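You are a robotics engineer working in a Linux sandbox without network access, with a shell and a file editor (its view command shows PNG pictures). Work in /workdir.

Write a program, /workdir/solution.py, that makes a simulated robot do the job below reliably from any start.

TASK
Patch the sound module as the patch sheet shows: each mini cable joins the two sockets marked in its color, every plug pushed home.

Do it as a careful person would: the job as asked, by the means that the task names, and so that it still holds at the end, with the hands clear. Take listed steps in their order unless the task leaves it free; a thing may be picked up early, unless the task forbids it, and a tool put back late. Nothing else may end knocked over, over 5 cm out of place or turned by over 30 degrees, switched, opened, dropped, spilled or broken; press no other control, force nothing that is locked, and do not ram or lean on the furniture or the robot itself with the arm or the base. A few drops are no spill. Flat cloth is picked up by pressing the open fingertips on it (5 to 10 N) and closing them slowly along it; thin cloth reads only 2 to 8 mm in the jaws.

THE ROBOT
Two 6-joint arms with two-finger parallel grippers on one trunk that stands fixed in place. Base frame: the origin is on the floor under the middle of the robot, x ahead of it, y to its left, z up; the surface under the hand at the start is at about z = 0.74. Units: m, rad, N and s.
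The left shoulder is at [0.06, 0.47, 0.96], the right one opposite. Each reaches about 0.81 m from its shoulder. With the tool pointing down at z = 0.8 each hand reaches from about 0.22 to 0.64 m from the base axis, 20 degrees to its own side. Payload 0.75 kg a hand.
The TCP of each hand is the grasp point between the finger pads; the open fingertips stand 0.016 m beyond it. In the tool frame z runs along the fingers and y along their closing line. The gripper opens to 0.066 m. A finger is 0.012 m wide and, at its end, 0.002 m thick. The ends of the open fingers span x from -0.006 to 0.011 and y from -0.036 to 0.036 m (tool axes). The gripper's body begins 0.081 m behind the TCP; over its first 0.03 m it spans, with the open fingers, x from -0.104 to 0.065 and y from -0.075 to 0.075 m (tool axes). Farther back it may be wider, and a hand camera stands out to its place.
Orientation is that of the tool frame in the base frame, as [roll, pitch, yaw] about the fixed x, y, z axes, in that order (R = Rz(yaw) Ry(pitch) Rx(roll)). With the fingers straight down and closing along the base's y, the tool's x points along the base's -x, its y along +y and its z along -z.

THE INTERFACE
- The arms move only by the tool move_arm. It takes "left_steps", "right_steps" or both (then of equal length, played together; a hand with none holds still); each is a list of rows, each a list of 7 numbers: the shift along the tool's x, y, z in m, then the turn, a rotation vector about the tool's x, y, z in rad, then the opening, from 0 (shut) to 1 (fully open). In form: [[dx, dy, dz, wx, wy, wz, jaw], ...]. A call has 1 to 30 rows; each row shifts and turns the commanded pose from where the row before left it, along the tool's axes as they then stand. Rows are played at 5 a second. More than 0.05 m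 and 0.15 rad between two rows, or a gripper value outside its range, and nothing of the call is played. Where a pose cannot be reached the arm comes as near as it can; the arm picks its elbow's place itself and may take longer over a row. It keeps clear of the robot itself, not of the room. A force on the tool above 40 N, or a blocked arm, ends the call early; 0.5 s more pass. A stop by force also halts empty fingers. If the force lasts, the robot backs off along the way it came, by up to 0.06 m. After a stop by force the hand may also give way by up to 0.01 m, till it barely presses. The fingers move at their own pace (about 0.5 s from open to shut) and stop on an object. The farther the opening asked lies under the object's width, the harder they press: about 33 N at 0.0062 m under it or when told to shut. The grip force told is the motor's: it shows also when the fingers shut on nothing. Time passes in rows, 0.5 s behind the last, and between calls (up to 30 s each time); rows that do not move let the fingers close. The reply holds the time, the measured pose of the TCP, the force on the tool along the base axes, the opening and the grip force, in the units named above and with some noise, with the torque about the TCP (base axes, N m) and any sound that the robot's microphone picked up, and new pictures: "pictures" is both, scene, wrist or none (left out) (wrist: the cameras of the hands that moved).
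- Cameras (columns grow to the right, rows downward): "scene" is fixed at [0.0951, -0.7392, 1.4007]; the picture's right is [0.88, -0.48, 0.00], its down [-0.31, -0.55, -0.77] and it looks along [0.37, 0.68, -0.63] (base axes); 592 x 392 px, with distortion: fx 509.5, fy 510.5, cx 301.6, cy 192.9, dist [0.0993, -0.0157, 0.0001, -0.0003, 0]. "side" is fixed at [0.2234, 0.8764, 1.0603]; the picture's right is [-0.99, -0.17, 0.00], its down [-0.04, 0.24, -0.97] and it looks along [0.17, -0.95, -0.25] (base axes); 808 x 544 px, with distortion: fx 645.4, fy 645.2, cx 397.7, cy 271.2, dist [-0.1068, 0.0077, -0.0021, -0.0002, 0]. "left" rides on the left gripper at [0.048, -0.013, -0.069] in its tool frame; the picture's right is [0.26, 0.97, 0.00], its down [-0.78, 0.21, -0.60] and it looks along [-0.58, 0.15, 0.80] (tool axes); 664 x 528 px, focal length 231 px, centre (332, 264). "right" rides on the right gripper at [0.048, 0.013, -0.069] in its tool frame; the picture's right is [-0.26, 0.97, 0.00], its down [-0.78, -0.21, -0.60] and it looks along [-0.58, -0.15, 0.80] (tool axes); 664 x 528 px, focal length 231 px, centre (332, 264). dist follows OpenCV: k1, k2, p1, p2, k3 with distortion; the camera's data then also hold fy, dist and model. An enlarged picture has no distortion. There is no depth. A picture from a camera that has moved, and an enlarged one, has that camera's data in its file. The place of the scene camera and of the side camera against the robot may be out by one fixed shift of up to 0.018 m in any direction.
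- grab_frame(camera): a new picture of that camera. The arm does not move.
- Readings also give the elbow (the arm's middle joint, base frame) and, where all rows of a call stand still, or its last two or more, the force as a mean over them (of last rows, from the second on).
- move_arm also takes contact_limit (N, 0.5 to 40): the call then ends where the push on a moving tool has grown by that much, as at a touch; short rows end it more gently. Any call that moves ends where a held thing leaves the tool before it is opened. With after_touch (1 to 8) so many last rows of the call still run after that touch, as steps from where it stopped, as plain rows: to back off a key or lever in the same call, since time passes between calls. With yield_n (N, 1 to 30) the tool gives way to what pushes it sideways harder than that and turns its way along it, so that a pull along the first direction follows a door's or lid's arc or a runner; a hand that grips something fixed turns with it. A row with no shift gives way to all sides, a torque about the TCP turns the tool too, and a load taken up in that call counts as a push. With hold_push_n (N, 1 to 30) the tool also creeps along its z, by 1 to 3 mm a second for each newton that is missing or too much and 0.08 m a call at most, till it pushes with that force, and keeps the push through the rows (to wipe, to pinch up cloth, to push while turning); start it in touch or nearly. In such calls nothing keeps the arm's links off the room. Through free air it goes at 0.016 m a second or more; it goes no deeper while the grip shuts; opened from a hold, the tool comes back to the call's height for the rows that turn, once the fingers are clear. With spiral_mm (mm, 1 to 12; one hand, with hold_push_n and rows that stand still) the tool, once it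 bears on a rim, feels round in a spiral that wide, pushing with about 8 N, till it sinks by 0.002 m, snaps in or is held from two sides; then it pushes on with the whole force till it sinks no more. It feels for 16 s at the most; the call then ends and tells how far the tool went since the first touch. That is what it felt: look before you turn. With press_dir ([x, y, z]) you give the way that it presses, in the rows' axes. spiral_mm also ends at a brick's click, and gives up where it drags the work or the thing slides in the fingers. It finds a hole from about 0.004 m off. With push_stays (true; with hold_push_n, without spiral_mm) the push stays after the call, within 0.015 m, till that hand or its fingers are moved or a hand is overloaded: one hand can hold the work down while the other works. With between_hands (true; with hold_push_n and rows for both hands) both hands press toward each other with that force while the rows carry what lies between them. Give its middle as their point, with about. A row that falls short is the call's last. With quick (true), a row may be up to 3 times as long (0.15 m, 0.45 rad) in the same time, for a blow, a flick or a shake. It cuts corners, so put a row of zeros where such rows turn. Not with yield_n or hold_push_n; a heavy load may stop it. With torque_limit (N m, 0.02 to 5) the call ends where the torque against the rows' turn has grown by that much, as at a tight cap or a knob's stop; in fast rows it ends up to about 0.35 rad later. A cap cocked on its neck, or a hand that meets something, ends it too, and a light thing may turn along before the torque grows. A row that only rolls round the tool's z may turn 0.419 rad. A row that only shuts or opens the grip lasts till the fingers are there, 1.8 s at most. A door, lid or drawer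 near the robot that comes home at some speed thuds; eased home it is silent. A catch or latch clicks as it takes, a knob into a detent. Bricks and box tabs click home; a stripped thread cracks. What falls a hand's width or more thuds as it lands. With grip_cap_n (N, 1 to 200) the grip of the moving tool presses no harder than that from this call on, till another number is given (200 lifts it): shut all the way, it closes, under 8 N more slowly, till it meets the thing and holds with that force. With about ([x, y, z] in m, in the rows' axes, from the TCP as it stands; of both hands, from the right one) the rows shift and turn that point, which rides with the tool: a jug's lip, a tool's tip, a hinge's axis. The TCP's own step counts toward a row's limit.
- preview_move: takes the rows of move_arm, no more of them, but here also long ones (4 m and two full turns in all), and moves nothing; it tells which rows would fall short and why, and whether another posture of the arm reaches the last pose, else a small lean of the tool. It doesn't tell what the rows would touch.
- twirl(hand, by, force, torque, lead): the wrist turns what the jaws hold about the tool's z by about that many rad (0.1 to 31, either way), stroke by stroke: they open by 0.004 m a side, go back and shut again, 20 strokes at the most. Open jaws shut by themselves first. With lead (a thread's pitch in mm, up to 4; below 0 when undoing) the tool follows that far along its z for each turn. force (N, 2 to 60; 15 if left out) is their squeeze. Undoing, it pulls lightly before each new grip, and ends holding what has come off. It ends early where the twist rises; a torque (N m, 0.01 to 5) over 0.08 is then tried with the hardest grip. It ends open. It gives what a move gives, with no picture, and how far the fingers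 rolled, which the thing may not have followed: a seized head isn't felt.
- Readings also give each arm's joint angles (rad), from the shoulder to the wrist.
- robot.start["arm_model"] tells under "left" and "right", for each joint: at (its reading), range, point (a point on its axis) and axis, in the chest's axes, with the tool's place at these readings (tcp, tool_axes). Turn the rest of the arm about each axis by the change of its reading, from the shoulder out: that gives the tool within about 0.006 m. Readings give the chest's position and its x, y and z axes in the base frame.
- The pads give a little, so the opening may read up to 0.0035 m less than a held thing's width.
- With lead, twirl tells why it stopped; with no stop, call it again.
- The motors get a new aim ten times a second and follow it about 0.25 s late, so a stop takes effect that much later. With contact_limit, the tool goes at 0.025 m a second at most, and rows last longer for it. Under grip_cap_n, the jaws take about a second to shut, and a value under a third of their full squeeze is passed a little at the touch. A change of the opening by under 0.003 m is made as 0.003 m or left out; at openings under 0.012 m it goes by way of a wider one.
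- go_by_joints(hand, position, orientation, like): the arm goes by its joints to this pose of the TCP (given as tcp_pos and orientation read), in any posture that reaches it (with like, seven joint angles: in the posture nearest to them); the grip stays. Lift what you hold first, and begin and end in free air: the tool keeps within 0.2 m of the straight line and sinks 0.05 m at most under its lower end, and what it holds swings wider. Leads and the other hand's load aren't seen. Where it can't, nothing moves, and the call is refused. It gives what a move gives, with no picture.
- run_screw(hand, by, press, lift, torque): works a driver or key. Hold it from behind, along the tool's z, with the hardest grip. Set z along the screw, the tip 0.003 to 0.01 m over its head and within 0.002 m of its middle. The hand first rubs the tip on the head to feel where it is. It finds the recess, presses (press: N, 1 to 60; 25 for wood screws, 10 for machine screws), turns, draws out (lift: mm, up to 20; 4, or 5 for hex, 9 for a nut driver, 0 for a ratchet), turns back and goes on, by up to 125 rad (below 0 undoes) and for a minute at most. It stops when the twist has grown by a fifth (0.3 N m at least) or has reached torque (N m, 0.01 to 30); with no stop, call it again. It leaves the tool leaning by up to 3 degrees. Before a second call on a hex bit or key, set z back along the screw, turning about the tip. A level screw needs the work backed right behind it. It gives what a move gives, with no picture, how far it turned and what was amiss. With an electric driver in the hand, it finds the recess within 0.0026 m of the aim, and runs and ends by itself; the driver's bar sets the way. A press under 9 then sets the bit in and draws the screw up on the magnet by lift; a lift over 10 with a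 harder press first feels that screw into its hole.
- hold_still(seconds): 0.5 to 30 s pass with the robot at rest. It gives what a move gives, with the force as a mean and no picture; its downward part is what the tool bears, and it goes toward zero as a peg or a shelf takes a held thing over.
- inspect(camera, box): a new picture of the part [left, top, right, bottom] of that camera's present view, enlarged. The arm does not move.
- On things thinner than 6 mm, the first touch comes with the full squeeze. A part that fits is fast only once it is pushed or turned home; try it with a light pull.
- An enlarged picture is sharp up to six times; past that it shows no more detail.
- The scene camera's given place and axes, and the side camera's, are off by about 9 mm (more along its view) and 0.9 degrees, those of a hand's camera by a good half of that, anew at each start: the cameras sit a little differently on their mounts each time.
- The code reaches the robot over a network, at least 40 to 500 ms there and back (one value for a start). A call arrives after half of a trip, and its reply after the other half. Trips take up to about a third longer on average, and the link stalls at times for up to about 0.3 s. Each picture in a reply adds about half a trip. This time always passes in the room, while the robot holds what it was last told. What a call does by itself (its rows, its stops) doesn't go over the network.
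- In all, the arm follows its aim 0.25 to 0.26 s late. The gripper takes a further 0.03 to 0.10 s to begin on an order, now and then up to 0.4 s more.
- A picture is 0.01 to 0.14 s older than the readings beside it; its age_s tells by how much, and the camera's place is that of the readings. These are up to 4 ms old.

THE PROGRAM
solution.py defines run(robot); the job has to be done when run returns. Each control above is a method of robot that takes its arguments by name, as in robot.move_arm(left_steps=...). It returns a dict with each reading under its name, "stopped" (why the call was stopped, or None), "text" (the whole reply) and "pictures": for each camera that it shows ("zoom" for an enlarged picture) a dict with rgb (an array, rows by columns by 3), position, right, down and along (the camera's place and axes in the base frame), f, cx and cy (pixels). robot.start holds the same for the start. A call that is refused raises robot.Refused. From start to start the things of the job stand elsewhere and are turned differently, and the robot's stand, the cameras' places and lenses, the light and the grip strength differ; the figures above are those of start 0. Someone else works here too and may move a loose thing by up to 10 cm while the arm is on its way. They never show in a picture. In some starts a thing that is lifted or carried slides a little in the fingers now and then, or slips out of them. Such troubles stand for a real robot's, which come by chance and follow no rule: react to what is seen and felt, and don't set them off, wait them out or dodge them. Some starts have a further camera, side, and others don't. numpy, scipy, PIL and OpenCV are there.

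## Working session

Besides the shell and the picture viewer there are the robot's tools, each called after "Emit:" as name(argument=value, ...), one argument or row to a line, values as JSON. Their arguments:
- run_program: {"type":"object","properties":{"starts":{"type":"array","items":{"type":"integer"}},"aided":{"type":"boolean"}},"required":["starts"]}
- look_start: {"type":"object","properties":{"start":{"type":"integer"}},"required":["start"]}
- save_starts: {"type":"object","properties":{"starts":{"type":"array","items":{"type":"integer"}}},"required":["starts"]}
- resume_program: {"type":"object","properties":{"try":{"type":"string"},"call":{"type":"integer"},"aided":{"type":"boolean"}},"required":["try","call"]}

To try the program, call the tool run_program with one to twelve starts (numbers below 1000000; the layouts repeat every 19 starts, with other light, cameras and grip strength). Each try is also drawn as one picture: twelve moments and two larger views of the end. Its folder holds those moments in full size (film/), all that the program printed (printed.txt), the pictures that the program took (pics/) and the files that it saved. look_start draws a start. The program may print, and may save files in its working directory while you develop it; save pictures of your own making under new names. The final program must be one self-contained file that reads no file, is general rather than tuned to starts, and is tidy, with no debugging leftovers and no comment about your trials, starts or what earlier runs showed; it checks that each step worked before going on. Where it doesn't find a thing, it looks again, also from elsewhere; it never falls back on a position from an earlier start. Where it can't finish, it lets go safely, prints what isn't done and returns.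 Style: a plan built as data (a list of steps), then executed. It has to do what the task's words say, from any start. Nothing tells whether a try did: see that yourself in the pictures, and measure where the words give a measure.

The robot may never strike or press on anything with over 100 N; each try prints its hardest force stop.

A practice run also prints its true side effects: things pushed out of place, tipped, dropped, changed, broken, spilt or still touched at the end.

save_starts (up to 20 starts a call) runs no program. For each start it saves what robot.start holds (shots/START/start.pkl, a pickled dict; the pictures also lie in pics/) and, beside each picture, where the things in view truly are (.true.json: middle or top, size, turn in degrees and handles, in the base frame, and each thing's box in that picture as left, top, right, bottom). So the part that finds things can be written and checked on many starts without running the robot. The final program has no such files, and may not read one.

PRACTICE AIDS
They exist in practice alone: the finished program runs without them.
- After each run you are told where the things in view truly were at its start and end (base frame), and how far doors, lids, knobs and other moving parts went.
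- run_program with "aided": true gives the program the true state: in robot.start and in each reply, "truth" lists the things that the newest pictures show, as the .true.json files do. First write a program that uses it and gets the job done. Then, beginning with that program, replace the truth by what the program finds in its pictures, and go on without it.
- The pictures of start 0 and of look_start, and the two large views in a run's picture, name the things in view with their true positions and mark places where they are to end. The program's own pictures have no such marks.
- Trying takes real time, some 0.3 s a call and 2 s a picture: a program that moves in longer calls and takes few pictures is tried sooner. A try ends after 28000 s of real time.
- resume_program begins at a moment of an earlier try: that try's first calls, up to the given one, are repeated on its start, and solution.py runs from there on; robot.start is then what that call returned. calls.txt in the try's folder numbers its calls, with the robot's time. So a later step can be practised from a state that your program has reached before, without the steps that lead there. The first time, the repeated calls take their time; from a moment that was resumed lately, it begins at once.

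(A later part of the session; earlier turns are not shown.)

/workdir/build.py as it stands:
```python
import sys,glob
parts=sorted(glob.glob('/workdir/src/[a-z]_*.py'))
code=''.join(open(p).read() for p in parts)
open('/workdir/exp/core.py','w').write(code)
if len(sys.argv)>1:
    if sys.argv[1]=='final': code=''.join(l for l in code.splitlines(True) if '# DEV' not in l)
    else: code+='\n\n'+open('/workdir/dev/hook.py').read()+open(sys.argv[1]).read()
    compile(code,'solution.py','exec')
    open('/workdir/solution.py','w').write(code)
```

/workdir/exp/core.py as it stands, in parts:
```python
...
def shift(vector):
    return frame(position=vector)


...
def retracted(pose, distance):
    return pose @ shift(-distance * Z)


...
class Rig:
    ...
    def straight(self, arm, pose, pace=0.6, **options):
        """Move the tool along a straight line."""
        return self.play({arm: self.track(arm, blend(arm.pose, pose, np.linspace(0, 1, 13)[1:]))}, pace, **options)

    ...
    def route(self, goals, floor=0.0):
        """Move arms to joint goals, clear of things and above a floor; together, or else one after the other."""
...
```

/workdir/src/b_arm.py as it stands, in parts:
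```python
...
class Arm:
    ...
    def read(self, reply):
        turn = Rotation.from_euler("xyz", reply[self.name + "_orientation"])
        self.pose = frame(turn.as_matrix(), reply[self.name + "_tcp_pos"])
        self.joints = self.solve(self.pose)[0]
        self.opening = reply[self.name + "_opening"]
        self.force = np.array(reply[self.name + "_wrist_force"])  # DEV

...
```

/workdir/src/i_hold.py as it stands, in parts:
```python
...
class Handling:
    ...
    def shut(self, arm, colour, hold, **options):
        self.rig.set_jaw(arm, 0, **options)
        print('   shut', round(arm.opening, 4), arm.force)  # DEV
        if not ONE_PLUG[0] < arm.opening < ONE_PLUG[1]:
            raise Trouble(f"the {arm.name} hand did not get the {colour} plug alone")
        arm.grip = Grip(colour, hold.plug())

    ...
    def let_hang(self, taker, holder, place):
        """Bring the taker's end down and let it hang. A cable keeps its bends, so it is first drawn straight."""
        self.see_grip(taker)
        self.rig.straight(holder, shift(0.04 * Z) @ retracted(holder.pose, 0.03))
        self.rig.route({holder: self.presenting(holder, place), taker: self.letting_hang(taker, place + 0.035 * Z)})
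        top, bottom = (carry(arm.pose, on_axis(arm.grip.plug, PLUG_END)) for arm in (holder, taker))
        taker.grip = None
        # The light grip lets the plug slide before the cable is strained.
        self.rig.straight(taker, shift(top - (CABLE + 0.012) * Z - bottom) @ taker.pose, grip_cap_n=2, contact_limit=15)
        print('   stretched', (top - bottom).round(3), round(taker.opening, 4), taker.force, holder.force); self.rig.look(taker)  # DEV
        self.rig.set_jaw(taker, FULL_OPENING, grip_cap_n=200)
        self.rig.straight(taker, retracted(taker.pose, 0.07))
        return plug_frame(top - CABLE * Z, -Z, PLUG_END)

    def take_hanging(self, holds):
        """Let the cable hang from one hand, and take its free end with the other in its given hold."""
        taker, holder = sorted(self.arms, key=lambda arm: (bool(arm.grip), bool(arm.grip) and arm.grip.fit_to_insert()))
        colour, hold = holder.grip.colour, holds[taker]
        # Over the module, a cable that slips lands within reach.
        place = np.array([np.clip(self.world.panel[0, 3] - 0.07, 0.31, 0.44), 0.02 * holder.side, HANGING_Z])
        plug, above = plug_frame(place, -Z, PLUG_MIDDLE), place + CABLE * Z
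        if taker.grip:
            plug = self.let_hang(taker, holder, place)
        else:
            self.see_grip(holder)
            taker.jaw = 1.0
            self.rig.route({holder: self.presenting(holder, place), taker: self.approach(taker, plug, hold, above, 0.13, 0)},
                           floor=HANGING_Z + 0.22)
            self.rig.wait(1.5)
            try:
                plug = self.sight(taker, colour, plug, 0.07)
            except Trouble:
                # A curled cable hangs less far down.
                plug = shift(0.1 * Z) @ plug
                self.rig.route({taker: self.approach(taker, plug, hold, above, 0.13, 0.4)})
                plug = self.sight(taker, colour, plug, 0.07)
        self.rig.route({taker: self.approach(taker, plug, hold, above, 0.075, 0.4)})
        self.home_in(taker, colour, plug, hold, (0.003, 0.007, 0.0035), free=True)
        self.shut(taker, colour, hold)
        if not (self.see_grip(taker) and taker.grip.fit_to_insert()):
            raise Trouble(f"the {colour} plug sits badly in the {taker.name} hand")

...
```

```bash
cd /workdir; cat src/j_socket.py src/k_job.py src/l_run.py dev/d1.py dev/hook.py
```

```text
# ---------------------------------------------------------------- plugging in

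End = collections.namedtuple("End", "arm socket hold")
HOVER, FREE_DEPTH = 0.009, 0.007
# A picture tells the pin's distance less well than its direction: places to try along the view.
AIMS = (-0.0005, -0.0005, -0.0018, 0.0008, -0.003, 0.002, -0.0005)


class Patching:
    """Puts held plugs into their sockets, and takes seated ones out again."""

    def __init__(self, rig, handling):
        self.rig, self.handling, self.world, self.arms = rig, handling, rig.world, rig.arms
        self.panel_seen = None

    def seat(self, arm, socket, held):
        """The cost of the best tool pose that has a held plug home in a socket, and that pose."""
        headings = np.arange(-110, 111, 5) * DEG
        poses = upright(held, self.world.socket(socket), PIN, headings)
        joints, margins = arm.solve(np.array([poses, shift(0.035 * Z) @ poses, retracted(poses, 0.03), retracted(poses, 0.08)]))
        margins[2:] += 0.08
        gaps = self.world.gaps(arm, joints[::2], 0.02, self.world.boxes(but=socket)).min(0)
        costs = (2 * crowding(gaps, 0.025).sum(1) + 3 * cramp(margins.min(0) / 1.6)
                 + 0.5 * (headings - joints[0, :, 0]) ** 2 + 0.3 * headings ** 2)
        return costs.min(), poses[costs.argmin()]

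    def share_out(self, sockets):
        """A cable's ends, the harder one first: the left socket goes to the left hand."""
        ends = []
        for arm, socket in zip(self.arms, sorted(sockets, key=lambda socket: socket[::-1])):
            costs = [self.seat(arm, socket, hold.plug())[0] + 6 * hold.angle for hold in INSERTS]
            ends.append((min(costs), End(arm, socket, INSERTS[np.argmin(costs)])))
        return [end for cost, end in sorted(ends, key=lambda end: -end[0])]

    def waiting(self, end, busy, postures):
        """Joints that hold the cable's second end ready, clear of the postures of the busy hand."""
        places = np.transpose(combinations(np.arange(-0.12, 0.031, 0.03), np.arange(-0.12, 0.121, 0.03), (0.12, 0.15, 0.18)))
        poses = shift(places) @ self.seat(end.arm, end.socket, end.hold.plug())[1]
        span = length(poses[:, :3, 3] - busy.links(postures[-1])[0][:3, 3])

        def nearness(joints):
            gaps = np.min([gap_between((end.arm, busy), (joints, posture)) for posture in postures], 0)
            return 100 * (0.06 - gaps).clip(0)

        return self.rig.cheapest(end.arm, poses, 5 * length(places) + 100 * (span - 0.2).clip(0), "a place to wait", further=nearness)

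    def hover(self, end, held, other_end):
        """Bring a hand over its socket, with the panel in view, and the other one out of its way."""
        arm, other = end.arm, other_end.arm
        cost, pose = self.seat(arm, end.socket, held)
        if cost == np.inf:
            raise Trouble(f"the {arm.name} hand cannot reach its socket")
        over = arm.solve(shift(0.08 * Z - 0.06 * level(pose[:3, 2])) @ pose)[0]
        aside = self.waiting(other_end, arm, (over, arm.solve(pose)[0])) if other.grip else other.home
        self.rig.route({arm: over, other: aside})

    def see_panel(self, arm, socket):
        """Find the panel afresh in a wide picture; notices when the module has been moved."""
        for spread in (0.05, 0.15):
            picture = self.rig.look(arm, self.world.socket(socket) + 0.02 * Z, 0.3 + spread)
            seen = PANEL.find(picture, inverse(picture.pose) @ self.world.panel, spread)
            if seen is not None:
                self.panel_seen = picture.pose @ seen
                print('   panel', ((self.panel_seen - self.world.panel)[:3, 3] * 1e3).round(1), PANEL.last[1], round(PANEL.last[2], 2))  # DEV
                if length(carry(self.panel_seen, PANEL.dot(socket)) - self.world.socket(socket)) < 0.04:
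                    return
                self.world.place_panel([levelled(picture.pose, seen)])
                raise Trouble("the module has moved")
        raise Trouble("the panel was not seen")

    def pin(self, arm, socket):
        """The held plug's frame relative to its socket, as the panel was last seen."""
        return inverse(self.panel_seen @ shift(PANEL.dot(socket))) @ arm.pose @ arm.grip.plug

    def see_pin(self, arm, socket):
        """The same from a new picture of the plug and the panel."""
        target = (carry(self.panel_seen, PANEL.dot(socket)) + carry(arm.pose, arm.grip.plug[:3, 3])) / 2
        for size, spread in ((0.14, 0.015), (0.3, 0.02)):
            picture = self.rig.look(arm, target, size)
            seen = PANEL.find(picture, inverse(picture.pose) @ self.panel_seen, spread)
            if seen is not None:
                self.panel_seen = picture.pose @ seen
                fit_grip(arm, picture)
                p = self.pin(arm, socket); print('   pin', (p[:3, 3] * 1e3).round(1), np.degrees(p[:2, 2]).round(1), PANEL.last[1], round(PANEL.last[2], 2), arm.force)  # DEV
                return self.pin(arm, socket)
        raise Trouble("the panel was lost from sight")

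    def shifted(self, arm, ways):
        """The tool's pose, shifted along the panel's axes."""
        return shift(np.asarray(ways) @ self.world.panel[:3, :3].T) @ arm.pose

    def line_up(self, arm, socket):
        """By sight, bring the pin's tip a little over the socket with the plug square to the panel."""
        pin = self.pin(arm, socket)
        for height in (0.03, HOVER, HOVER, HOVER):
            tip = carry(arm.pose, arm.grip.plug[:3, 3])
            turn = aligning(arm.pose[:3, :3] @ arm.grip.plug[:3, 2], -self.panel_seen[:3, 2])
            pose = shift(tip) @ frame(turn) @ shift(-tip) @ arm.pose
            way = height * Z - pin[:3, 3]
            self.rig.straight(arm, shift(self.world.panel[:3, :3] @ way) @ pose, pace=0.4)
            self.panel_seen = shift((self.world.panel - self.panel_seen)[:3, :3] @ way) @ self.panel_seen
            pin = self.see_pin(arm, socket)
            if not arm.grip.fit_to_insert():
                raise Trouble(f"the {arm.grip.colour} plug has shifted in the {arm.name} hand")
            if length(pin[:3, 3] - HOVER * Z) < 0.005 and length(pin[:2, 2]) < 4 * DEG:
                return

    def peck(self, arm, socket, aim):
        """Aim the tip with the wrist, then lower it with the shoulder alone: joints that rest add no play."""
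        for left in range(5, -1, -1):
            way = aim - self.pin(arm, socket)[:3, 3]
            tip, rear = ((arm.slopes(point) @ self.world.panel[:3, :3]).T for point in on_axis(arm.grip.plug, np.array([0, 0.003])))
            turns = np.linalg.lstsq(np.vstack([tip * (SHOULDER + WRIST), (rear - tip) * WRIST]), np.r_[way, 0, 0, 0], rcond=None)[0]
            down = SHOULDER / -tip[2, 1]
            miss, height = way + tip @ down * way[2], min(-way[2], -tip[2, 1] * turns[1])
            print('      aim', (miss[:2] * 1e3).round(1), round(height * 1e3, 1), (turns * 1e3).round(1))  # DEV
            if not left or (height > 0.004 and length(miss) < 0.0008):
                break
            self.rig.nudge(arm, down * (height - HOVER) if height < 0.004 else turns * WRIST)
            self.see_pin(arm, socket)
        q = arm.joints  # DEV
        self.rig.nudge(arm, down * (FREE_DEPTH - way[2]), free=False)
        print('      peck', ((arm.joints - q) * 1e3).round(1), (arm.lead * 1e3).round(1))  # DEV
        return self.see_pin(arm, socket)

    def enter(self, arm, socket):
        """Get the pin into the socket. It is not slid far over the panel, as that would swivel the plug in the fingers."""
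        for ahead in AIMS:
            view = arm.pose[:3, :3] @ (arm.grip.plug - arm.mount)[:3, 3]
            aim = ahead * level(view @ self.world.panel[:3, :3])
            print('    try', (aim * 1e3).round(1))  # DEV
            pin = self.peck(arm, socket, aim)
            if pin[2, 3] > -0.003 and length(pin[:2, 3] - aim[:2]) < 0.003:
                # On the rim or in the mouth: ease it toward the middle and down.
                self.rig.press(arm, self.shifted(arm, aim - pin[:3, 3] - np.outer((0.002, 0.004, 0.006), Z)), (2, 3, 4))
                print('      eased')  # DEV
                pin = self.see_pin(arm, socket)
            if pin[2, 3] < -0.003 and length(pin[:2, 3] - aim[:2]) < 0.004:
                return aim
            if length(pin[:2, 2]) > 7 * DEG or length(pin[:2, 3]) > 0.009:
                self.line_up(arm, socket)
        raise Trouble(f"the {arm.grip.colour} plug did not find its socket")

    def push(self, arm, socket, force, aim=None):
        """Push the entered plug straight down with a force; tells whether it went home."""
        tip = self.pin(arm, socket)[:3, 3]
        ways = np.outer((0.4, 0.8, 1, 1, 1, 1, 1), -(PIN + tip[2]) * Z) + (0 if aim is None else (aim - tip) * (1, 1, 0))
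        reply = self.rig.press(arm, self.shifted(arm, ways), force * np.array([0.25, 0.6, 1, 1, 1, 0.5, 0]))
        print('   push', force, reply['stopped'], 'snap' in reply['text'], arm.force)  # DEV
        if 'snap' in reply['text']: self.see_pin(arm, socket)  # DEV
        return "snap" in reply["text"] or self.see_pin(arm, socket)[2, 3] < 0.0007 - PIN

    def take_standing(self, end, colour, depth):
        """Grip a plug that stands so deep in its socket."""
        plug = self.panel_seen @ plug_frame(PANEL.dot(end.socket), -Z, depth)
        self.handling.home_in(end.arm, colour, plug, end.hold, (0.0022, 0.003, 0.0022), free=False)
        self.handling.shut(end.arm, colour, end.hold)

    def push_home(self, end, aim):
        """Push, then harder; a plug that jams is let go of, so that it rights itself, and gripped anew."""
        arm, socket, colour = end.arm, end.socket, end.arm.grip.colour
        if self.push(arm, socket, 30, aim) or self.push(arm, socket, 37):
            return
        for _ in range(2):
            arm.grip = None
            self.rig.set_jaw(arm, NARROW)
            self.take_standing(end, colour, FREE_DEPTH)
            self.see_pin(arm, socket)
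            if self.push(arm, socket, 37):
                return
        raise Trouble(f"the {colour} plug did not go home")

    def plug_in(self, end, other_end):
        """Carry the held plug over its socket, push it home, let go and back away."""
        arm, socket = end.arm, end.socket
        self.hover(end, arm.grip.plug, other_end)
        self.see_panel(arm, socket)
        self.line_up(arm, socket)
        self.push_home(end, self.enter(arm, socket))
        self.world.seated[socket], arm.grip = arm.grip.colour, None
        self.rig.set_jaw(arm, NARROW)
        self.rig.straight(arm, retracted(arm.pose, 0.08), pace=0.4)

    def pull_out(self, arm):
        """Pull the held plug straight up, harder and harder; lets go of one that stays."""
        start = arm.pose[2, 3]
        for force in (10, 20, 28, 36):
            self.rig.press(arm, shift(np.outer((0.4, 0.8, 1, 1), PIN * Z)) @ arm.pose, -force * np.array([0.3, 0.7, 1, 1]))
            if arm.pose[2, 3] > start + PIN:
                return self.rig.straight(arm, shift(0.04 * Z) @ arm.pose)
        colour, arm.grip = arm.grip.colour, None
        raise Trouble(f"the {colour} plug does not come out")

    def unplug(self, end, other_end):
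        """Take a seated plug by its barrel and pull it straight out."""
        arm, socket = end.arm, end.socket
        arm.jaw = NARROW / FULL_OPENING
        self.hover(end, end.hold.plug(), other_end)
        self.see_panel(arm, socket)
        self.take_standing(end, self.world.seated[socket], PIN)
        self.pull_out(arm)
        del self.world.seated[socket]
        self.handling.see_grip(arm)
        if not other_end.arm.grip:
            self.handling.lift(arm)


# -------------------------------------------------------------------- the job

Step = collections.namedtuple("Step", "subject action arguments", defaults=[()])
PATIENCE = 8


class Job:
    """Builds the plan from the present state of things, and anew after every trouble."""

    def __init__(self, robot):
        self.world = World()
        self.rig = Rig(robot, self.world)
        self.arms = self.rig.arms
        self.survey = Survey(self.rig)
        self.handling = Handling(self.rig, self.survey)
        self.patching = Patching(self.rig, self.handling)
        self.troubles = collections.Counter()

    def cable_steps(self, colour):
        """The steps that are left for one cable."""
        ends = self.patching.share_out(self.world.wiring[colour])
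        other_end = dict(zip(ends, ends[::-1]))
        loose = [end for end in ends if end.socket not in self.world.seated]
        holders = [arm for arm in self.arms if arm.grip and arm.grip.colour == colour]
        unready = [end for end in loose if not (end.arm in holders and end.arm.grip.fit_to_insert())]
        steps = []
        if len(loose) == 1 and unready:
            steps.append(Step(colour, self.patching.unplug, (other_end[loose[0]], loose[0])))
            loose = ends
        elif loose and not holders:
            steps.append(Step(colour, self.handling.pick, (colour,)))
        steps += [Step(colour, self.handling.take_hanging, ({end.arm: end.hold for end in ends},))] * len(unready)
        return steps + [Step(colour, self.patching.plug_in, (end, other_end[end])) for end in loose]

    def plan(self):
        """The steps that are left; what has given too much trouble is left out."""
        if not self.world.wiring:
            steps = [Step("survey", action) for action in (self.survey.find_module, self.survey.read_sheet, self.survey.find_cables)]
        else:
            steps = [step for colour in self.world.wiring for step in self.cable_steps(colour)]
        return [step for step in steps if self.troubles[step.subject] < PATIENCE]

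    def recover(self, subject):
        """Get the hands clear of whatever went wrong, and see what they still hold."""
        for arm in self.arms:
            if arm.grip:
                self.rig.set_jaw(arm, 0, grip_cap_n=200)
                if arm.pose[2, 3] < PANEL_Z + 0.08:
                    self.patching.pull_out(arm)
                self.handling.see_grip(arm)
            elif arm.jaw == 0 or arm.pose[2, 3] < PANEL_Z + 0.08:
                self.rig.set_jaw(arm, max(NARROW, arm.opening), grip_cap_n=200)
                self.rig.straight(arm, retracted(arm.pose, 0.06), pace=0.4)
        if self.troubles[subject] >= PATIENCE:
            self.handling.lay_down()

    def perform(self, steps):
        """Carry steps out till one goes wrong."""
        for step in steps:
            self.rig.whim = 0.3 * min(self.troubles[step.subject], 4)
            try:
                step.action(*step.arguments)
            except (Trouble, self.rig.robot.Refused) as trouble:
                print(f"{step.subject}: {trouble}")
                self.troubles[step.subject] += 1
                for _ in range(3):
                    with contextlib.suppress(Trouble, self.rig.robot.Refused):
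                        return self.recover(step.subject)
                return

    def finish(self):
        """Let go of everything, park the hands and tell what is not done."""
        self.perform([Step("parking", self.handling.lay_down)])
        for arm in self.arms:
            arm.grip, arm.jaw = None, 1.0
        self.perform([Step("parking", self.rig.route, ({arm: arm.home for arm in self.arms},))])
        if not self.world.wiring:
            print("Not done: the module and its patch sheet could not be made out.")
        for colour, sockets in self.world.wiring.items():
            if not all(socket in self.world.seated for socket in sockets):
                print(f"Not done: the {colour} cable is not patched.")


def run(robot):
    job = Job(robot)
    while plan := job.plan():
        job.perform(plan)
    job.finish()
def run(robot):
    job = fresh(robot)
    try:
        while (plan := job.plan()) and job.troubles.total() < 4:
            job.perform(plan)
        job.finish()
    except Exception: tb()
import pickle, traceback, time, sys, os
np.set_printoptions(precision=4, suppress=True, linewidth=190)
import builtins
def print(*a, **k):
    with open('out.txt', 'a') as f: builtins.print(*a, file=f, **k)
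def snapshot(job):
    return dict(world=dict(vars(job.world)), lying=dict(job.survey.lying), panel_seen=job.patching.panel_seen, dropped=dict(job.rig.dropped),
                arms=[{k: (dict(vars(v)) if k == 'grip' and v else v) for k, v in vars(a).items() if k != 'lens'} for a in job.arms])
class Spy:
    def __init__(s, robot, n=0, start=None):
        s.r, s.n, s.job, s.start, s.Refused, s.t, s.cpu = robot, n, None, start or robot.start, robot.Refused, 0, 0
        pickle.dump(s.start, open('start.pkl', 'wb'))
    def __getattr__(s, name):
        def f(**kw):
            s.n += 1
            r = getattr(s.r, name)(**kw)
            if 'time' in r: s.t = r['time']
            if s.job:
                pickle.dump(dict(n=s.n, t=s.t, name=name, kw=kw, text=r['text'], truth=r.get('truth'), **snapshot(s.job)), open('log.pkl', 'ab'))
            if 'heard' in r['text']: print('   HEARD', s.n, r['text'][r['text'].index('heard'):][:60].split('\n')[0])
            if r.get('stopped'): print('   STOPPED', s.n, r['stopped'][:200])
            return r
        return f
def traced(obj, spy, names):
    for name in names:
        def wrap(f, name=name):
            def g(*a, **k):
                print(f'[{spy.n} t={spy.t:.0f} cpu={time.process_time():.0f}] {name}', *[(x.arm.name, x.socket, round(float(x.hold.angle) / DEG)) if isinstance(x, End) else x for x in a[:1] if isinstance(x, (str, End))])
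                return f(*a, **k)
            return g
        if hasattr(obj, name): setattr(obj, name, wrap(getattr(obj, name)))
STEPS = ['pick', 'take_hanging', 'plug_in', 'unplug', 'recover', 'finish', 'lay_down', 'check']
def spied(spy):
    job = spy.job = Job(spy)
    for o in (job, job.handling, job.patching): traced(o, spy, STEPS)
    return job
def fresh(robot): return spied(Spy(robot))
def resumed(robot, run, n):
    d = '/workdir/runs/' + run + '/'
    job = spied(Spy(robot, n, pickle.load(open(d + 'start.pkl', 'rb'))))
    f = open(d + 'log.pkl', 'rb'); out = open('log.pkl', 'ab')
    while True:
        try: e = pickle.load(f)
        except EOFError: break
        if e['n'] > n: break
        pickle.dump(e, out)
    out.close()
    vars(job.world).update(e['world']); job.survey.lying = e['lying']; job.patching.panel_seen = e['panel_seen']
    for a, v in zip(job.arms, e['arms']):
        vars(a).update(v)
        if a.grip: g = Grip(None, None); vars(g).update(a.grip); a.grip = g
        if 'left_tcp_pos' in robot.start: a.read(robot.start)
    return job
def tb(): print(''.join(traceback.format_exception(sys.exc_info()[1], limit=-4))[-1200:])
```

```bash
cd /workdir; cat exp/mock.py; cat exp/dv.py
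```

```text
import sys; sys.path.insert(0,'/workdir/exp')
import core, pickle, time, traceback, numpy as np
from core import *
np.set_printoptions(precision=3, suppress=True, linewidth=190)
LAY=pickle.load(open('/workdir/exp/lay.pkl','rb'))
WIRING={'green':[(1,1),(1,2)],'yellow':[(1,0),(1,3)],'red':[(0,3),(2,4)],'purple':[(0,1),(1,4)],'blue':[(0,4),(2,5)],'orange':[(0,2),(1,5)]}
V='-v' in sys.argv
core.print=(lambda *a,**k: print(*a)) if V else (lambda *a,**k: print('    !',*a) if not str(a[0]).startswith(' ') else None)
class Fake:
    class Refused(Exception): pass
    def __init__(s,n):
        s.start=pickle.load(open(f'/workdir/shots/{n}/start.pkl','rb')); s.arms=[Arm(h,s.start) for h in HANDS]
        s.cmd={a.name:a.pose.copy() for a in s.arms}; s.t=0; s.job=None; s.worst={}; s.step=''; s.times={}; s.info=None
    def tick(s,dt): s.t+=dt; s.times[s.step.split()[0]]=s.times.get(s.step.split()[0],0)+dt
    def reply(s,text=''):
        r=dict(text=text,stopped=None,time=s.t)
        for a in s.arms:
            T=a.links(a.joints)[0]
            r.update({a.name+'_tcp_pos':T[:3,3],a.name+'_orientation':Rotation.from_matrix(T[:3,:3]).as_euler('xyz'),a.name+'_opening':a.opening,a.name+'_wrist_force':[0,0,0]})
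        return r
    def note(s,k,v):
        if v<s.worst.get(k,(9,))[0]: s.worst[k]=(round(float(v),3),s.step,s.info)
    def move_arm(s,**kw):
        n=max(len(kw.get(a.name+'_steps',[])) for a in s.arms); assert 1<=n<=30,n
        pressing=sys._getframe(2).f_code.co_name=='press'
        for i in range(n):
            for a in s.arms:
                if a.name+'_steps' in kw:
                    row=np.array(kw[a.name+'_steps'][i]); assert length(row[:3])<=.05 and length(row[3:6])<=.15 and 0<=row[6]<=1,(row,s.step)
                    s.cmd[a.name]=s.cmd[a.name]@frame(rotation(row[3:6]),row[:3]); q,m=a.solve(s.cmd[a.name])
                    a.joints=np.clip(a.joints,q-a.play(q),q+a.play(q)); a.opening=row[6]*.066 or .0095
                    s.info=(a.name,[sys._getframe(k).f_code.co_name for k in (2,3,4)],i,n,q.round(2).tolist()); s.note('margin',m)
                    if not pressing and s.job.world.panel is not None:
                        g=s.job.world.gaps(a,a.joints)
                        if 'pick' not in s.step: s.note('table',g[0])
                        s.note('deck',g[1:4].min()); s.note('module',g[4:6].min())
                        if len(g)>7: s.note('plugs',g[6:-1].min() if a.opening<.02 else 1)
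                        if len(g)>6: s.note('sheet',g[-1])
            s.note('arms',gap_between(s.arms,[a.joints for a in s.arms]))
            if 'plug_in' in s.step: s.note('-tether',-s.job.rig.tether([a.links(a.joints)[0][None,:3,3] for a in s.arms])[0])
        s.tick(n/5+0.8)
        return s.reply('snap' if pressing and n==7 else '')
    def hold_still(s,seconds): s.tick(seconds+.3); return s.reply()
class Pic:
    def __init__(s,pose): s.pose=pose
    def likeness(s,c): return np.zeros((8,8),np.float32)
    def pixel(s,p): return p[...,:2]*0
def trial(n,seed=0):
    rng=np.random.default_rng(n+100*seed); L=LAY[n]; robot=Fake(n); job=robot.job=Job(robot)
    def look(arm,target=None,size=0):
        robot.tick(.4)
        if target is not None:
            px=arm.lens.pixel(carry(inverse(arm.pose@arm.mount),target)); robot.note('view',min(px.min(),(arm.lens.size-px).min())/1000)
        return Pic(arm.pose@arm.mount)
    job.rig.look=look
    PANEL.find=lambda p,g,s: inverse(p.pose)@L['panel']; PANEL.last=(0,0,0); core.find_mount=lambda p,m,o: m
    def read_sheet():
        guess=frame(about(Y,-SHEET_SLOPE),job.world.panel[:3,3]+(0.22,0,0.135)); job.world.sheet=guess@shift(0.04*Z)
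        arm=sorted(job.arms,key=lambda arm:-arm.side*guess[1,3])[0]; other=job.rig.other(arm)
        job.rig.route({arm:job.survey.view(arm,guess[:3,3],0.36,60*DEG),other:other.home}); job.world.sheet=L['sheet']; job.world.wiring=WIRING
    job.survey.read_sheet=read_sheet
    lying={c:[plug_frame(np.array(p),about(Z,np.radians(y-90))[:,0],0.025) for p,y in v.items()] for c,v in L['plugs'].items()}
    for c in WIRING: lying.setdefault(c,[plug_frame(np.array([.38,-.4,.745]),-X,.025)])
    hang={}
    def plugs_in(picture,colour,plane,spread,*a):
        holders=[a for a in job.arms if a.grip]
        if 'unplug' in robot.step: return [plug_frame(job.world.socket(k),-Z,PIN) for k,c in job.world.seated.items() if c==colour]
        if holders:
            if spread>.04 or 0 not in hang or length(on_axis(hang[0],PLUG_MIDDLE)-plane[:3,3])>.03: hang[0]=plug_frame(plane[:3,3]+rng.normal(size=3)*(.025,.025,.01)*(1 if spread>.04 else .3),unit(-Z+rng.normal(size=3)*.12),PLUG_MIDDLE)
            return [hang[0]]
        return [p for p in lying[colour] if length(on_axis(p,PLUG_MIDDLE)[:2]-plane[:2,3])<spread+.01]
    core.plugs_in=plugs_in
    def fit_grip(arm,picture):
        g=arm.grip
        if not hasattr(g,'seen'): g.seen=1; g.plug=plug_frame(on_axis(g.plug,.033),unit(g.plug[:3,2]+(.03,0,-.03)+rng.normal(size=3)*(.03,.1,.03)),.033+rng.normal()*.0015)
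        return True
    core.fit_grip=fit_grip
    t0=time.process_time()
    def named(step):
        def f(*a):
            robot.step=f"{step.action.__name__} {step.subject} "+' '.join(f'{e.arm.name[0]}{e.socket}{round(float(e.hold.angle)/DEG)}' for e in a[:1] if isinstance(e,End))
            if V: print(robot.step)
            step.action(*a)
        return step._replace(action=f)
    while plan:=job.plan(): job.perform([named(s) for s in plan])
    robot.step='finish'; job.finish()
    print(n,'seated',len(job.world.seated),'t',round(robot.t),'cpu',round(time.process_time()-t0),dict(job.troubles))
    lim=dict(margin=-.03,table=.005,deck=.01,module=.001,plugs=.003,sheet=.01,arms=.02,view=.03); lim["-tether"]=-.31
    print('    ',{k:v for k,v in robot.worst.items() if v[0]<lim[k]})
    return robot
Arm.give=lambda s,f: np.zeros(6)
if __name__=='__main__':
    for n in [int(a) for a in sys.argv[1:] if a.isdigit()] or range(19):
        try: r=trial(n)
        except Exception: print(n,traceback.format_exc(limit=-3))
    print({k:round(v) for k,v in r.times.items()})
import sys; sys.path.insert(0,'/workdir/exp')
from core import *; import json,glob,pickle,time
np.set_printoptions(precision=4, suppress=True, linewidth=170)
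def data(f):
    d=json.load(open(f[:-4]+'.json')); d['rgb']=cv2.imread(f)[:,:,::-1].copy(); return d
def load(f): return Picture(data(f))
def pics(run): return [f for f in sorted(glob.glob(f'/workdir/runs/{run}/pics/*.png')) if '/000_' not in f]
def dots(im,U,col=(0,255,0),r=1):
    for u in np.reshape(U,(-1,2)):
        if abs(u).max()<3000: cv2.circle(im,tuple(np.round(u*8).astype(int)),int(8*r),col,-1,cv2.LINE_AA,3)
def mont(ims,n,w,name='a'):
    ims=[cv2.resize(a,(w,int(w*a.shape[0]/a.shape[1])),interpolation=cv2.INTER_AREA if w<a.shape[1] else cv2.INTER_CUBIC) for a in ims]
    h=max(a.shape[0] for a in ims); ims=[np.pad(a,((0,h-a.shape[0]),(0,0),(0,0))) for a in ims]
    while len(ims)%n: ims.append(ims[0]*0)
    cv2.imwrite(f'/workdir/v/{name}.png',np.vstack([np.hstack(ims[i:i+n]) for i in range(0,len(ims),n)]))
def text(im,t,y=18,s=0.7): cv2.putText(im,str(t),(4,y),0,s,(0,0,0),4); cv2.putText(im,str(t),(4,y),0,s,(0,255,255),1)
def log(run):
    out=[]; f=open(f'/workdir/runs/{run}/log.pkl','rb')
    while True:
        try: out.append(pickle.load(f))
        except EOFError: return {e['n']:e for e in out}
def drawplug(im,p,plug,col=(0,255,0),r=1.5):
    dots(im,p.pixel(plug_outline(plug)[0]),col,r); dots(im,p.pixel(plug[:3,3]),(255,255,0),2)
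class O: pass
def shots(run):
    """(n, entry, file) for each picture call of a run"""
    L=log(run); own=[e for n,e in sorted(L.items()) if e['name'] in('inspect','grab_frame')]; F=pics(run)
    return [(e['n'],e,f) for e,f in zip(own[::-1],F[::-1])][::-1]
def seen(e,f):
    a=O(); vars(a).update([a for a in e['arms'] if a['name']==e['kw']['camera']][0]); p=load(f); p.pose=a.pose@a.mount
    if a.grip: g=O(); vars(g).update(a.grip); a.grip=g
    for sign in [-a.side] if a.grip else [-1,1]: p.hide(carry(inverse(a.mount),finger_corners(a.opening,sign)))
    return a,p
def ang(g): return np.degrees(np.arctan2(g[:2,2],g[2,2])).round(1)
def shots(run):
    L=log(run); own=[e for n,e in sorted(L.items()) if e['name'] in('inspect','grab_frame')]; F=[f for f in pics(run)]
    return [(e['n'],e,f) for e,f in zip(own[::-1],F[::-1])][::-1]
```

```bash
cd /workdir; python3 - <<'E'
import re
p='src/i_hold.py'; s=open(p).read()
s=s.replace("""        self.rig.straight(holder, shift(0.04 * Z) @ retracted(holder.pose, 0.03))
        self.rig.route({holder: self.presenting""","""        self.rig.route({holder: self.presenting""")
s=s.replace("""        self.shut(taker, colour, hold)
        if not (self.see_grip""","""        self.shut(taker, colour, hold)
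        self.rig.straight(taker, shift(0.045 * Z) @ retracted(taker.pose, 0.02))
        if not (self.see_grip""")
open(p,'w').write(s)
E
python3 build.py dev/d1.py; python3 exp/mock.py | cut -c1-330
```

```text
0 seated 12 t 610 cpu 3 {}
     {}
1 seated 12 t 610 cpu 3 {}
     {'deck': (0.005, 'plug_in orange l(0, 2)48', ('left', ['play', 'straight', 'plug_in'], 4, 6, [-1.45, 0.77, 1.36, 1.16, 0.97, -1.75])), 'plugs': (-0.003, 'plug_in blue l(0, 4)48', ('left', ['nudge', 'peck', 'enter'], 4, 5, [-1.1, 1.05, 0.95, -0.62, 0.4, 0.66]))}
2 seated 12 t 606 cpu 3 {}
     {}
3 seated 12 t 621 cpu 3 {}
     {}
4 seated 12 t 619 cpu 3 {}
     {'arms': (0.013, 'plug_in orange l(0, 2)48', ('right', ['play', 'route', 'hover'], 1, 23, [1.02, 0.29, 1.19, -0.07, 1.07, 0.8]))}
5 seated 12 t 617 cpu 3 {}
     {}
6 seated 12 t 620 cpu 3 {}
     {}
7 seated 12 t 616 cpu 3 {}
     {'module': (0.0, 'plug_in green r(1, 2)52', ('right', ['play', 'straight', 'plug_in'], 0, 6, [0.95, 1.13, 0.79, -0.63, 0.34, 0.7]))}
8 seated 12 t 615 cpu 3 {}
     {'module': (-0.0, 'plug_in blue l(0, 4)48', ('left', ['play', 'straight', 'plug_in'], 0, 6, [-1.28, 1.13, 0.76, 0.83, 0.69, -1.42])), 'plugs': (0.0, 'plug_in blue l(0, 4)48', ('left', ['nudge', 'peck', 'enter'], 2, 5, [-1.28, 1.14, 0.76, 0.82, 0.69, -1.4]))}
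9 seated 12 t 629 cpu 3 {}
     {'arms': (0.001, 'plug_in purple r(1, 4)48', ('right', ['play', 'route', 'hover'], 4, 21, [1.25, 0.46, 1.59, -1.01, 0.69, 1.51])), 'deck': (-0.002, 'plug_in orange l(0, 2)48', ('left', ['play', 'straight', 'plug_in'], 2, 6, [-1.44, 0.61, 1.7, 0.82, 1.35, -2.53]))}
10 seated 12 t 628 cpu 3 {}
     {}
11 seated 12 t 614 cpu 3 {}
     {}
12 seated 12 t 627 cpu 3 {}
     {'module': (-0.0, 'plug_in blue l(0, 4)52', ('left', ['play', 'straight', 'plug_in'], 0, 6, [-1.07, 1.15, 0.75, 0.48, 0.35, -0.4])), 'plugs': (-0.002, 'plug_in blue l(0, 4)52', ('left', ['nudge', 'peck', 'enter'], 4, 5, [-1.07, 1.17, 0.74, 0.46, 0.36, -0.38]))}
13 seated 12 t 610 cpu 3 {}
     {}
14 seated 12 t 615 cpu 3 {}
     {}
15 seated 12 t 615 cpu 3 {}
     {}
16 seated 12 t 621 cpu 3 {}
     {}
17 seated 12 t 616 cpu 3 {}
     {}
18 seated 12 t 617 cpu 3 {}
     {}
{'find_module': 2, 'read_sheet': 2, 'find_cables': 4, 'pick': 107, 'take_hanging': 257, 'plug_in': 241, 'finish': 3}
```

```bash
cd /workdir; rm -rf src_025; cp -r src src_025
```

```text
(no output)
```

Emit:
run_program(
  starts=[0,1,2,3],
)

```text
start 0: the program ran to its end; ended at 162 s after 133 calls; force stops 0; side effects: none; picture: runs/025_start0/film.png
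truly, at the start (base frame, m): yellow mini cable middle [0.493, 0.395, 0.742]; yellow mini plug middle [0.394, 0.391, 0.745], turned -76.0 degrees; yellow mini plug middle [0.403, 0.354, 0.745], turned -76.0 degrees; green mini cable middle [0.554, 0.212, 0.742]; green mini plug middle [0.501, 0.23, 0.745], turned -100.0 degrees; green mini plug middle [0.494, 0.192, 0.745], turned -100.0 degrees; red mini cable middle [0.402, -0.258, 0.747]; red mini plug middle [0.305, -0.271, 0.745], turned -70.0 degrees; red mini plug middle [0.318, -0.306, 0.745], turned -70.0 degrees; purple mini cable middle [0.44, 0.289, 0.742]; purple mini plug middle [0.345, 0.263, 0.745], turned -64.0 degrees; purple mini plug middle [0.361, 0.229, 0.745], turned -64.0 degrees; blue mini cable middle [0.491, -0.252, 0.742]; blue mini plug middle [0.406, -0.2, 0.745], turned -110.0 degrees; blue mini plug middle [0.393, -0.236, 0.745], turned -110.0 degrees; orange mini cable middle [0.488, -0.416, 0.742]
truly, at the end (base frame, m): yellow mini cable middle [0.493, 0.395, 0.742]; yellow mini plug middle [0.394, 0.391, 0.745], turned -76.0 degrees; yellow mini plug middle [0.403, 0.354, 0.745], turned -76.0 degrees; green mini cable middle [0.484, 0.25, 0.755]; green mini plug middle [0.419, 0.291, 0.746], turned 86.0 degrees; green mini plug middle [0.415, 0.22, 0.746], turned -59.0 degrees; red mini cable middle [0.402, -0.258, 0.747]; red mini plug middle [0.305, -0.271, 0.745], turned -70.0 degrees; red mini plug middle [0.318, -0.306, 0.745], turned -70.0 degrees; purple mini cable middle [0.44, 0.289, 0.742]; purple mini plug middle [0.345, 0.263, 0.745], turned -63.0 degrees; purple mini plug middle [0.361, 0.229, 0.745], turned -64.0 degrees; blue mini cable middle [0.491, -0.252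, 0.742]; blue mini plug middle [0.406, -0.2, 0.745], turned -110.0 degrees; blue mini plug middle [0.393, -0.236, 0.745], turned -110.0 degrees; orange mini cable middle [0.488, -0.416, 0.742]

start 1: the program ran to its end; ended at 356 s after 285 calls; force stops 0; side effects: none; picture: runs/025_start1/film.png
truly, at the start (base frame, m): yellow mini cable middle [0.414, 0.289, 0.742]; yellow mini plug middle [0.315, 0.285, 0.745], turned -77.0 degrees; yellow mini plug middle [0.324, 0.248, 0.745], turned -77.0 degrees; green mini cable middle [0.445, 0.129, 0.744]; green mini plug middle [0.347, 0.141, 0.746], turned -87.0 degrees; green mini plug middle [0.35, 0.103, 0.745], turned -86.0 degrees; red mini cable middle [0.502, -0.425, 0.742]; red mini plug middle [0.422, -0.367, 0.745], turned -115.0 degrees; red mini plug middle [0.406, -0.401, 0.745], turned -115.0 degrees; purple mini cable middle [0.368, 0.151, 0.742]; purple mini plug middle [0.272, 0.175, 0.745], turned -92.0 degrees; purple mini plug middle [0.27, 0.137, 0.745], turned -92.0 degrees; blue mini cable middle [0.414, -0.298, 0.742]; blue mini plug middle [0.317, -0.317, 0.745], turned -68.0 degrees; blue mini plug middle [0.331, -0.352, 0.745], turned -68.0 degrees; orange mini cable middle [0.38, -0.383, 0.746]
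truly, at the end (base frame, m): yellow mini cable middle [0.392, 0.143, 0.781]; yellow mini plug middle [0.347, 0.182, 0.749], turned -65.0 degrees; yellow mini plug middle [0.401, 0.175, 0.746], turned 119.0 degrees; green mini cable middle [0.398, -0.046, 0.821]; green mini plug middle [0.375, -0.083, 0.796], turned -59.0 degrees; green mini plug middle [0.367, -0.037, 0.796], turned 133.0 degrees; red mini cable middle [0.502, -0.425, 0.742]; red mini plug middle [0.422, -0.367, 0.745], turned -115.0 degrees; red mini plug middle [0.406, -0.401, 0.745], turned -115.0 degrees; purple mini cable middle [0.37, 0.16, 0.742]; purple mini plug middle [0.273, 0.175, 0.746], turned -88.0 degrees; purple mini plug middle [0.272, 0.137, 0.746], turned -87.0 degrees; blue mini cable middle [0.414, -0.298, 0.742]; blue mini plug middle [0.317, -0.317, 0.745], turned -68.0 degrees; blue mini plug middle [0.331, -0.352, 0.745], turned -68.0 degrees; orange mini cable middle [0.38, -0.383, 0.746]

start 2: the program ran to its end; ended at 348 s after 224 calls; force stops 1, the hardest at 40 N; side effects: none; picture: runs/025_start2/film.png
truly, at the start (base frame, m): yellow mini cable middle [0.45, 0.451, 0.742]; yellow mini plug middle [0.351, 0.452, 0.745], turned -79.0 degrees; yellow mini plug middle [0.358, 0.415, 0.745], turned -79.0 degrees; green mini cable middle [0.405, 0.241, 0.742]; green mini plug middle [0.311, 0.273, 0.745], turned -98.0 degrees; green mini plug middle [0.306, 0.235, 0.745], turned -98.0 degrees; red mini cable middle [0.508, -0.262, 0.743]; red mini plug middle [0.418, -0.223, 0.745], turned -103.0 degrees; red mini plug middle [0.409, -0.259, 0.746], turned -100.0 degrees; purple mini cable middle [0.387, 0.347, 0.742]; purple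 mini plug middle [0.287, 0.347, 0.745], turned -79.0 degrees; purple mini plug middle [0.295, 0.31, 0.745], turned -79.0 degrees; blue mini cable middle [0.407, -0.263, 0.745]; blue mini plug middle [0.338, -0.189, 0.745], turned -129.0 degrees; blue mini plug middle [0.32, -0.221, 0.745], turned -125.0 degrees; orange mini cable middle [0.403, -0.307, 0.742]
truly, at the end (base frame, m): yellow mini cable middle [0.367, -0.17, 0.748]; yellow mini plug middle [0.3, -0.2, 0.748], turned -29.0 degrees; yellow mini plug middle [0.345, -0.279, 0.746], turned -168.0 degrees; green mini cable middle [0.426, 0.109, 0.842]; green mini plug middle [0.412, 0.111, 0.796], turned 163.0 degrees; green mini plug middle [0.41, 0.064, 0.796], turned -1.0 degrees; red mini cable middle [0.508, -0.262, 0.743]; red mini plug middle [0.418, -0.223, 0.745], turned -103.0 degrees; red mini plug middle [0.409, -0.259, 0.746], turned -100.0 degrees; purple mini cable middle [0.387, 0.347, 0.742]; purple mini plug middle [0.287, 0.347, 0.745], turned -79.0 degrees; purple mini plug middle [0.295, 0.31, 0.745], turned -79.0 degrees; blue mini cable middle [0.407, -0.262, 0.744]; blue mini plug middle [0.338, -0.189, 0.746], turned -129.0 degrees; blue mini plug middle [0.326, -0.211, 0.745], turned -133.0 degrees; orange mini cable middle [0.403, -0.308, 0.742]

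start 3: the program ran to its end; ended at 227 s after 179 calls; force stops 1, the hardest at 41 N; side effects: none; picture: runs/025_start3/film.png
truly, at the start (base frame, m): yellow mini cable middle [0.457, 0.362, 0.742]; yellow mini plug middle [0.364, 0.398, 0.745], turned -100.0 degrees; yellow mini plug middle [0.357, 0.361, 0.745], turned -100.0 degrees; green mini cable middle [0.586, 0.23, 0.752]; green mini plug middle [0.511, 0.282, 0.745], turned -116.0 degrees; green mini plug middle [0.494, 0.246, 0.745], turned -116.0 degrees; red mini cable middle [0.561, -0.242, 0.744]; red mini plug middle [0.464, -0.222, 0.746], turned -94.0 degrees; red mini plug middle [0.465, -0.248, 0.746], turned -98.0 degrees; purple mini cable middle [0.535, 0.306, 0.743]; purple mini plug middle [0.446, 0.357, 0.746], turned -111.0 degrees; purple mini plug middle [0.439, 0.317, 0.745], turned -110.0 degrees; blue mini cable middle [0.484, -0.194, 0.742]; blue mini plug middle [0.391, -0.171, 0.745], turned -101.0 degrees; blue mini plug middle [0.384, -0.208, 0.745], turned -101.0 degrees; orange mini cable middle [0.482, -0.253, 0.742]
truly, at the end (base frame, m): yellow mini cable middle [0.577, -0.23, 0.749]; yellow mini plug middle [0.512, -0.239, 0.749], turned -104.0 degrees; yellow mini plug middle [0.491, -0.264, 0.746], turned -117.0 degrees; green mini cable middle [0.516, 0.101, 0.886]; green mini plug middle [0.503, 0.068, 0.798], turned 164.0 degrees; green mini plug middle [0.505, 0.115, 0.796], turned 16.0 degrees; red mini cable middle [0.561, -0.243, 0.744]; red mini plug middle [0.463, -0.221, 0.746], turned -92.0 degrees; red mini plug middle [0.465, -0.248, 0.746], turned -100.0 degrees; purple mini cable middle [0.537, 0.314, 0.745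]; purple mini plug middle [0.455, 0.362, 0.746], turned 54.0 degrees; purple mini plug middle [0.443, 0.31, 0.746], turned 98.0 degrees; blue mini cable middle [0.484, -0.194, 0.742]; blue mini plug middle [0.391, -0.171, 0.745], turned -101.0 degrees; blue mini plug middle [0.384, -0.208, 0.745], turned -101.0 degrees; orange mini cable middle [0.483, -0.253, 0.742]
```

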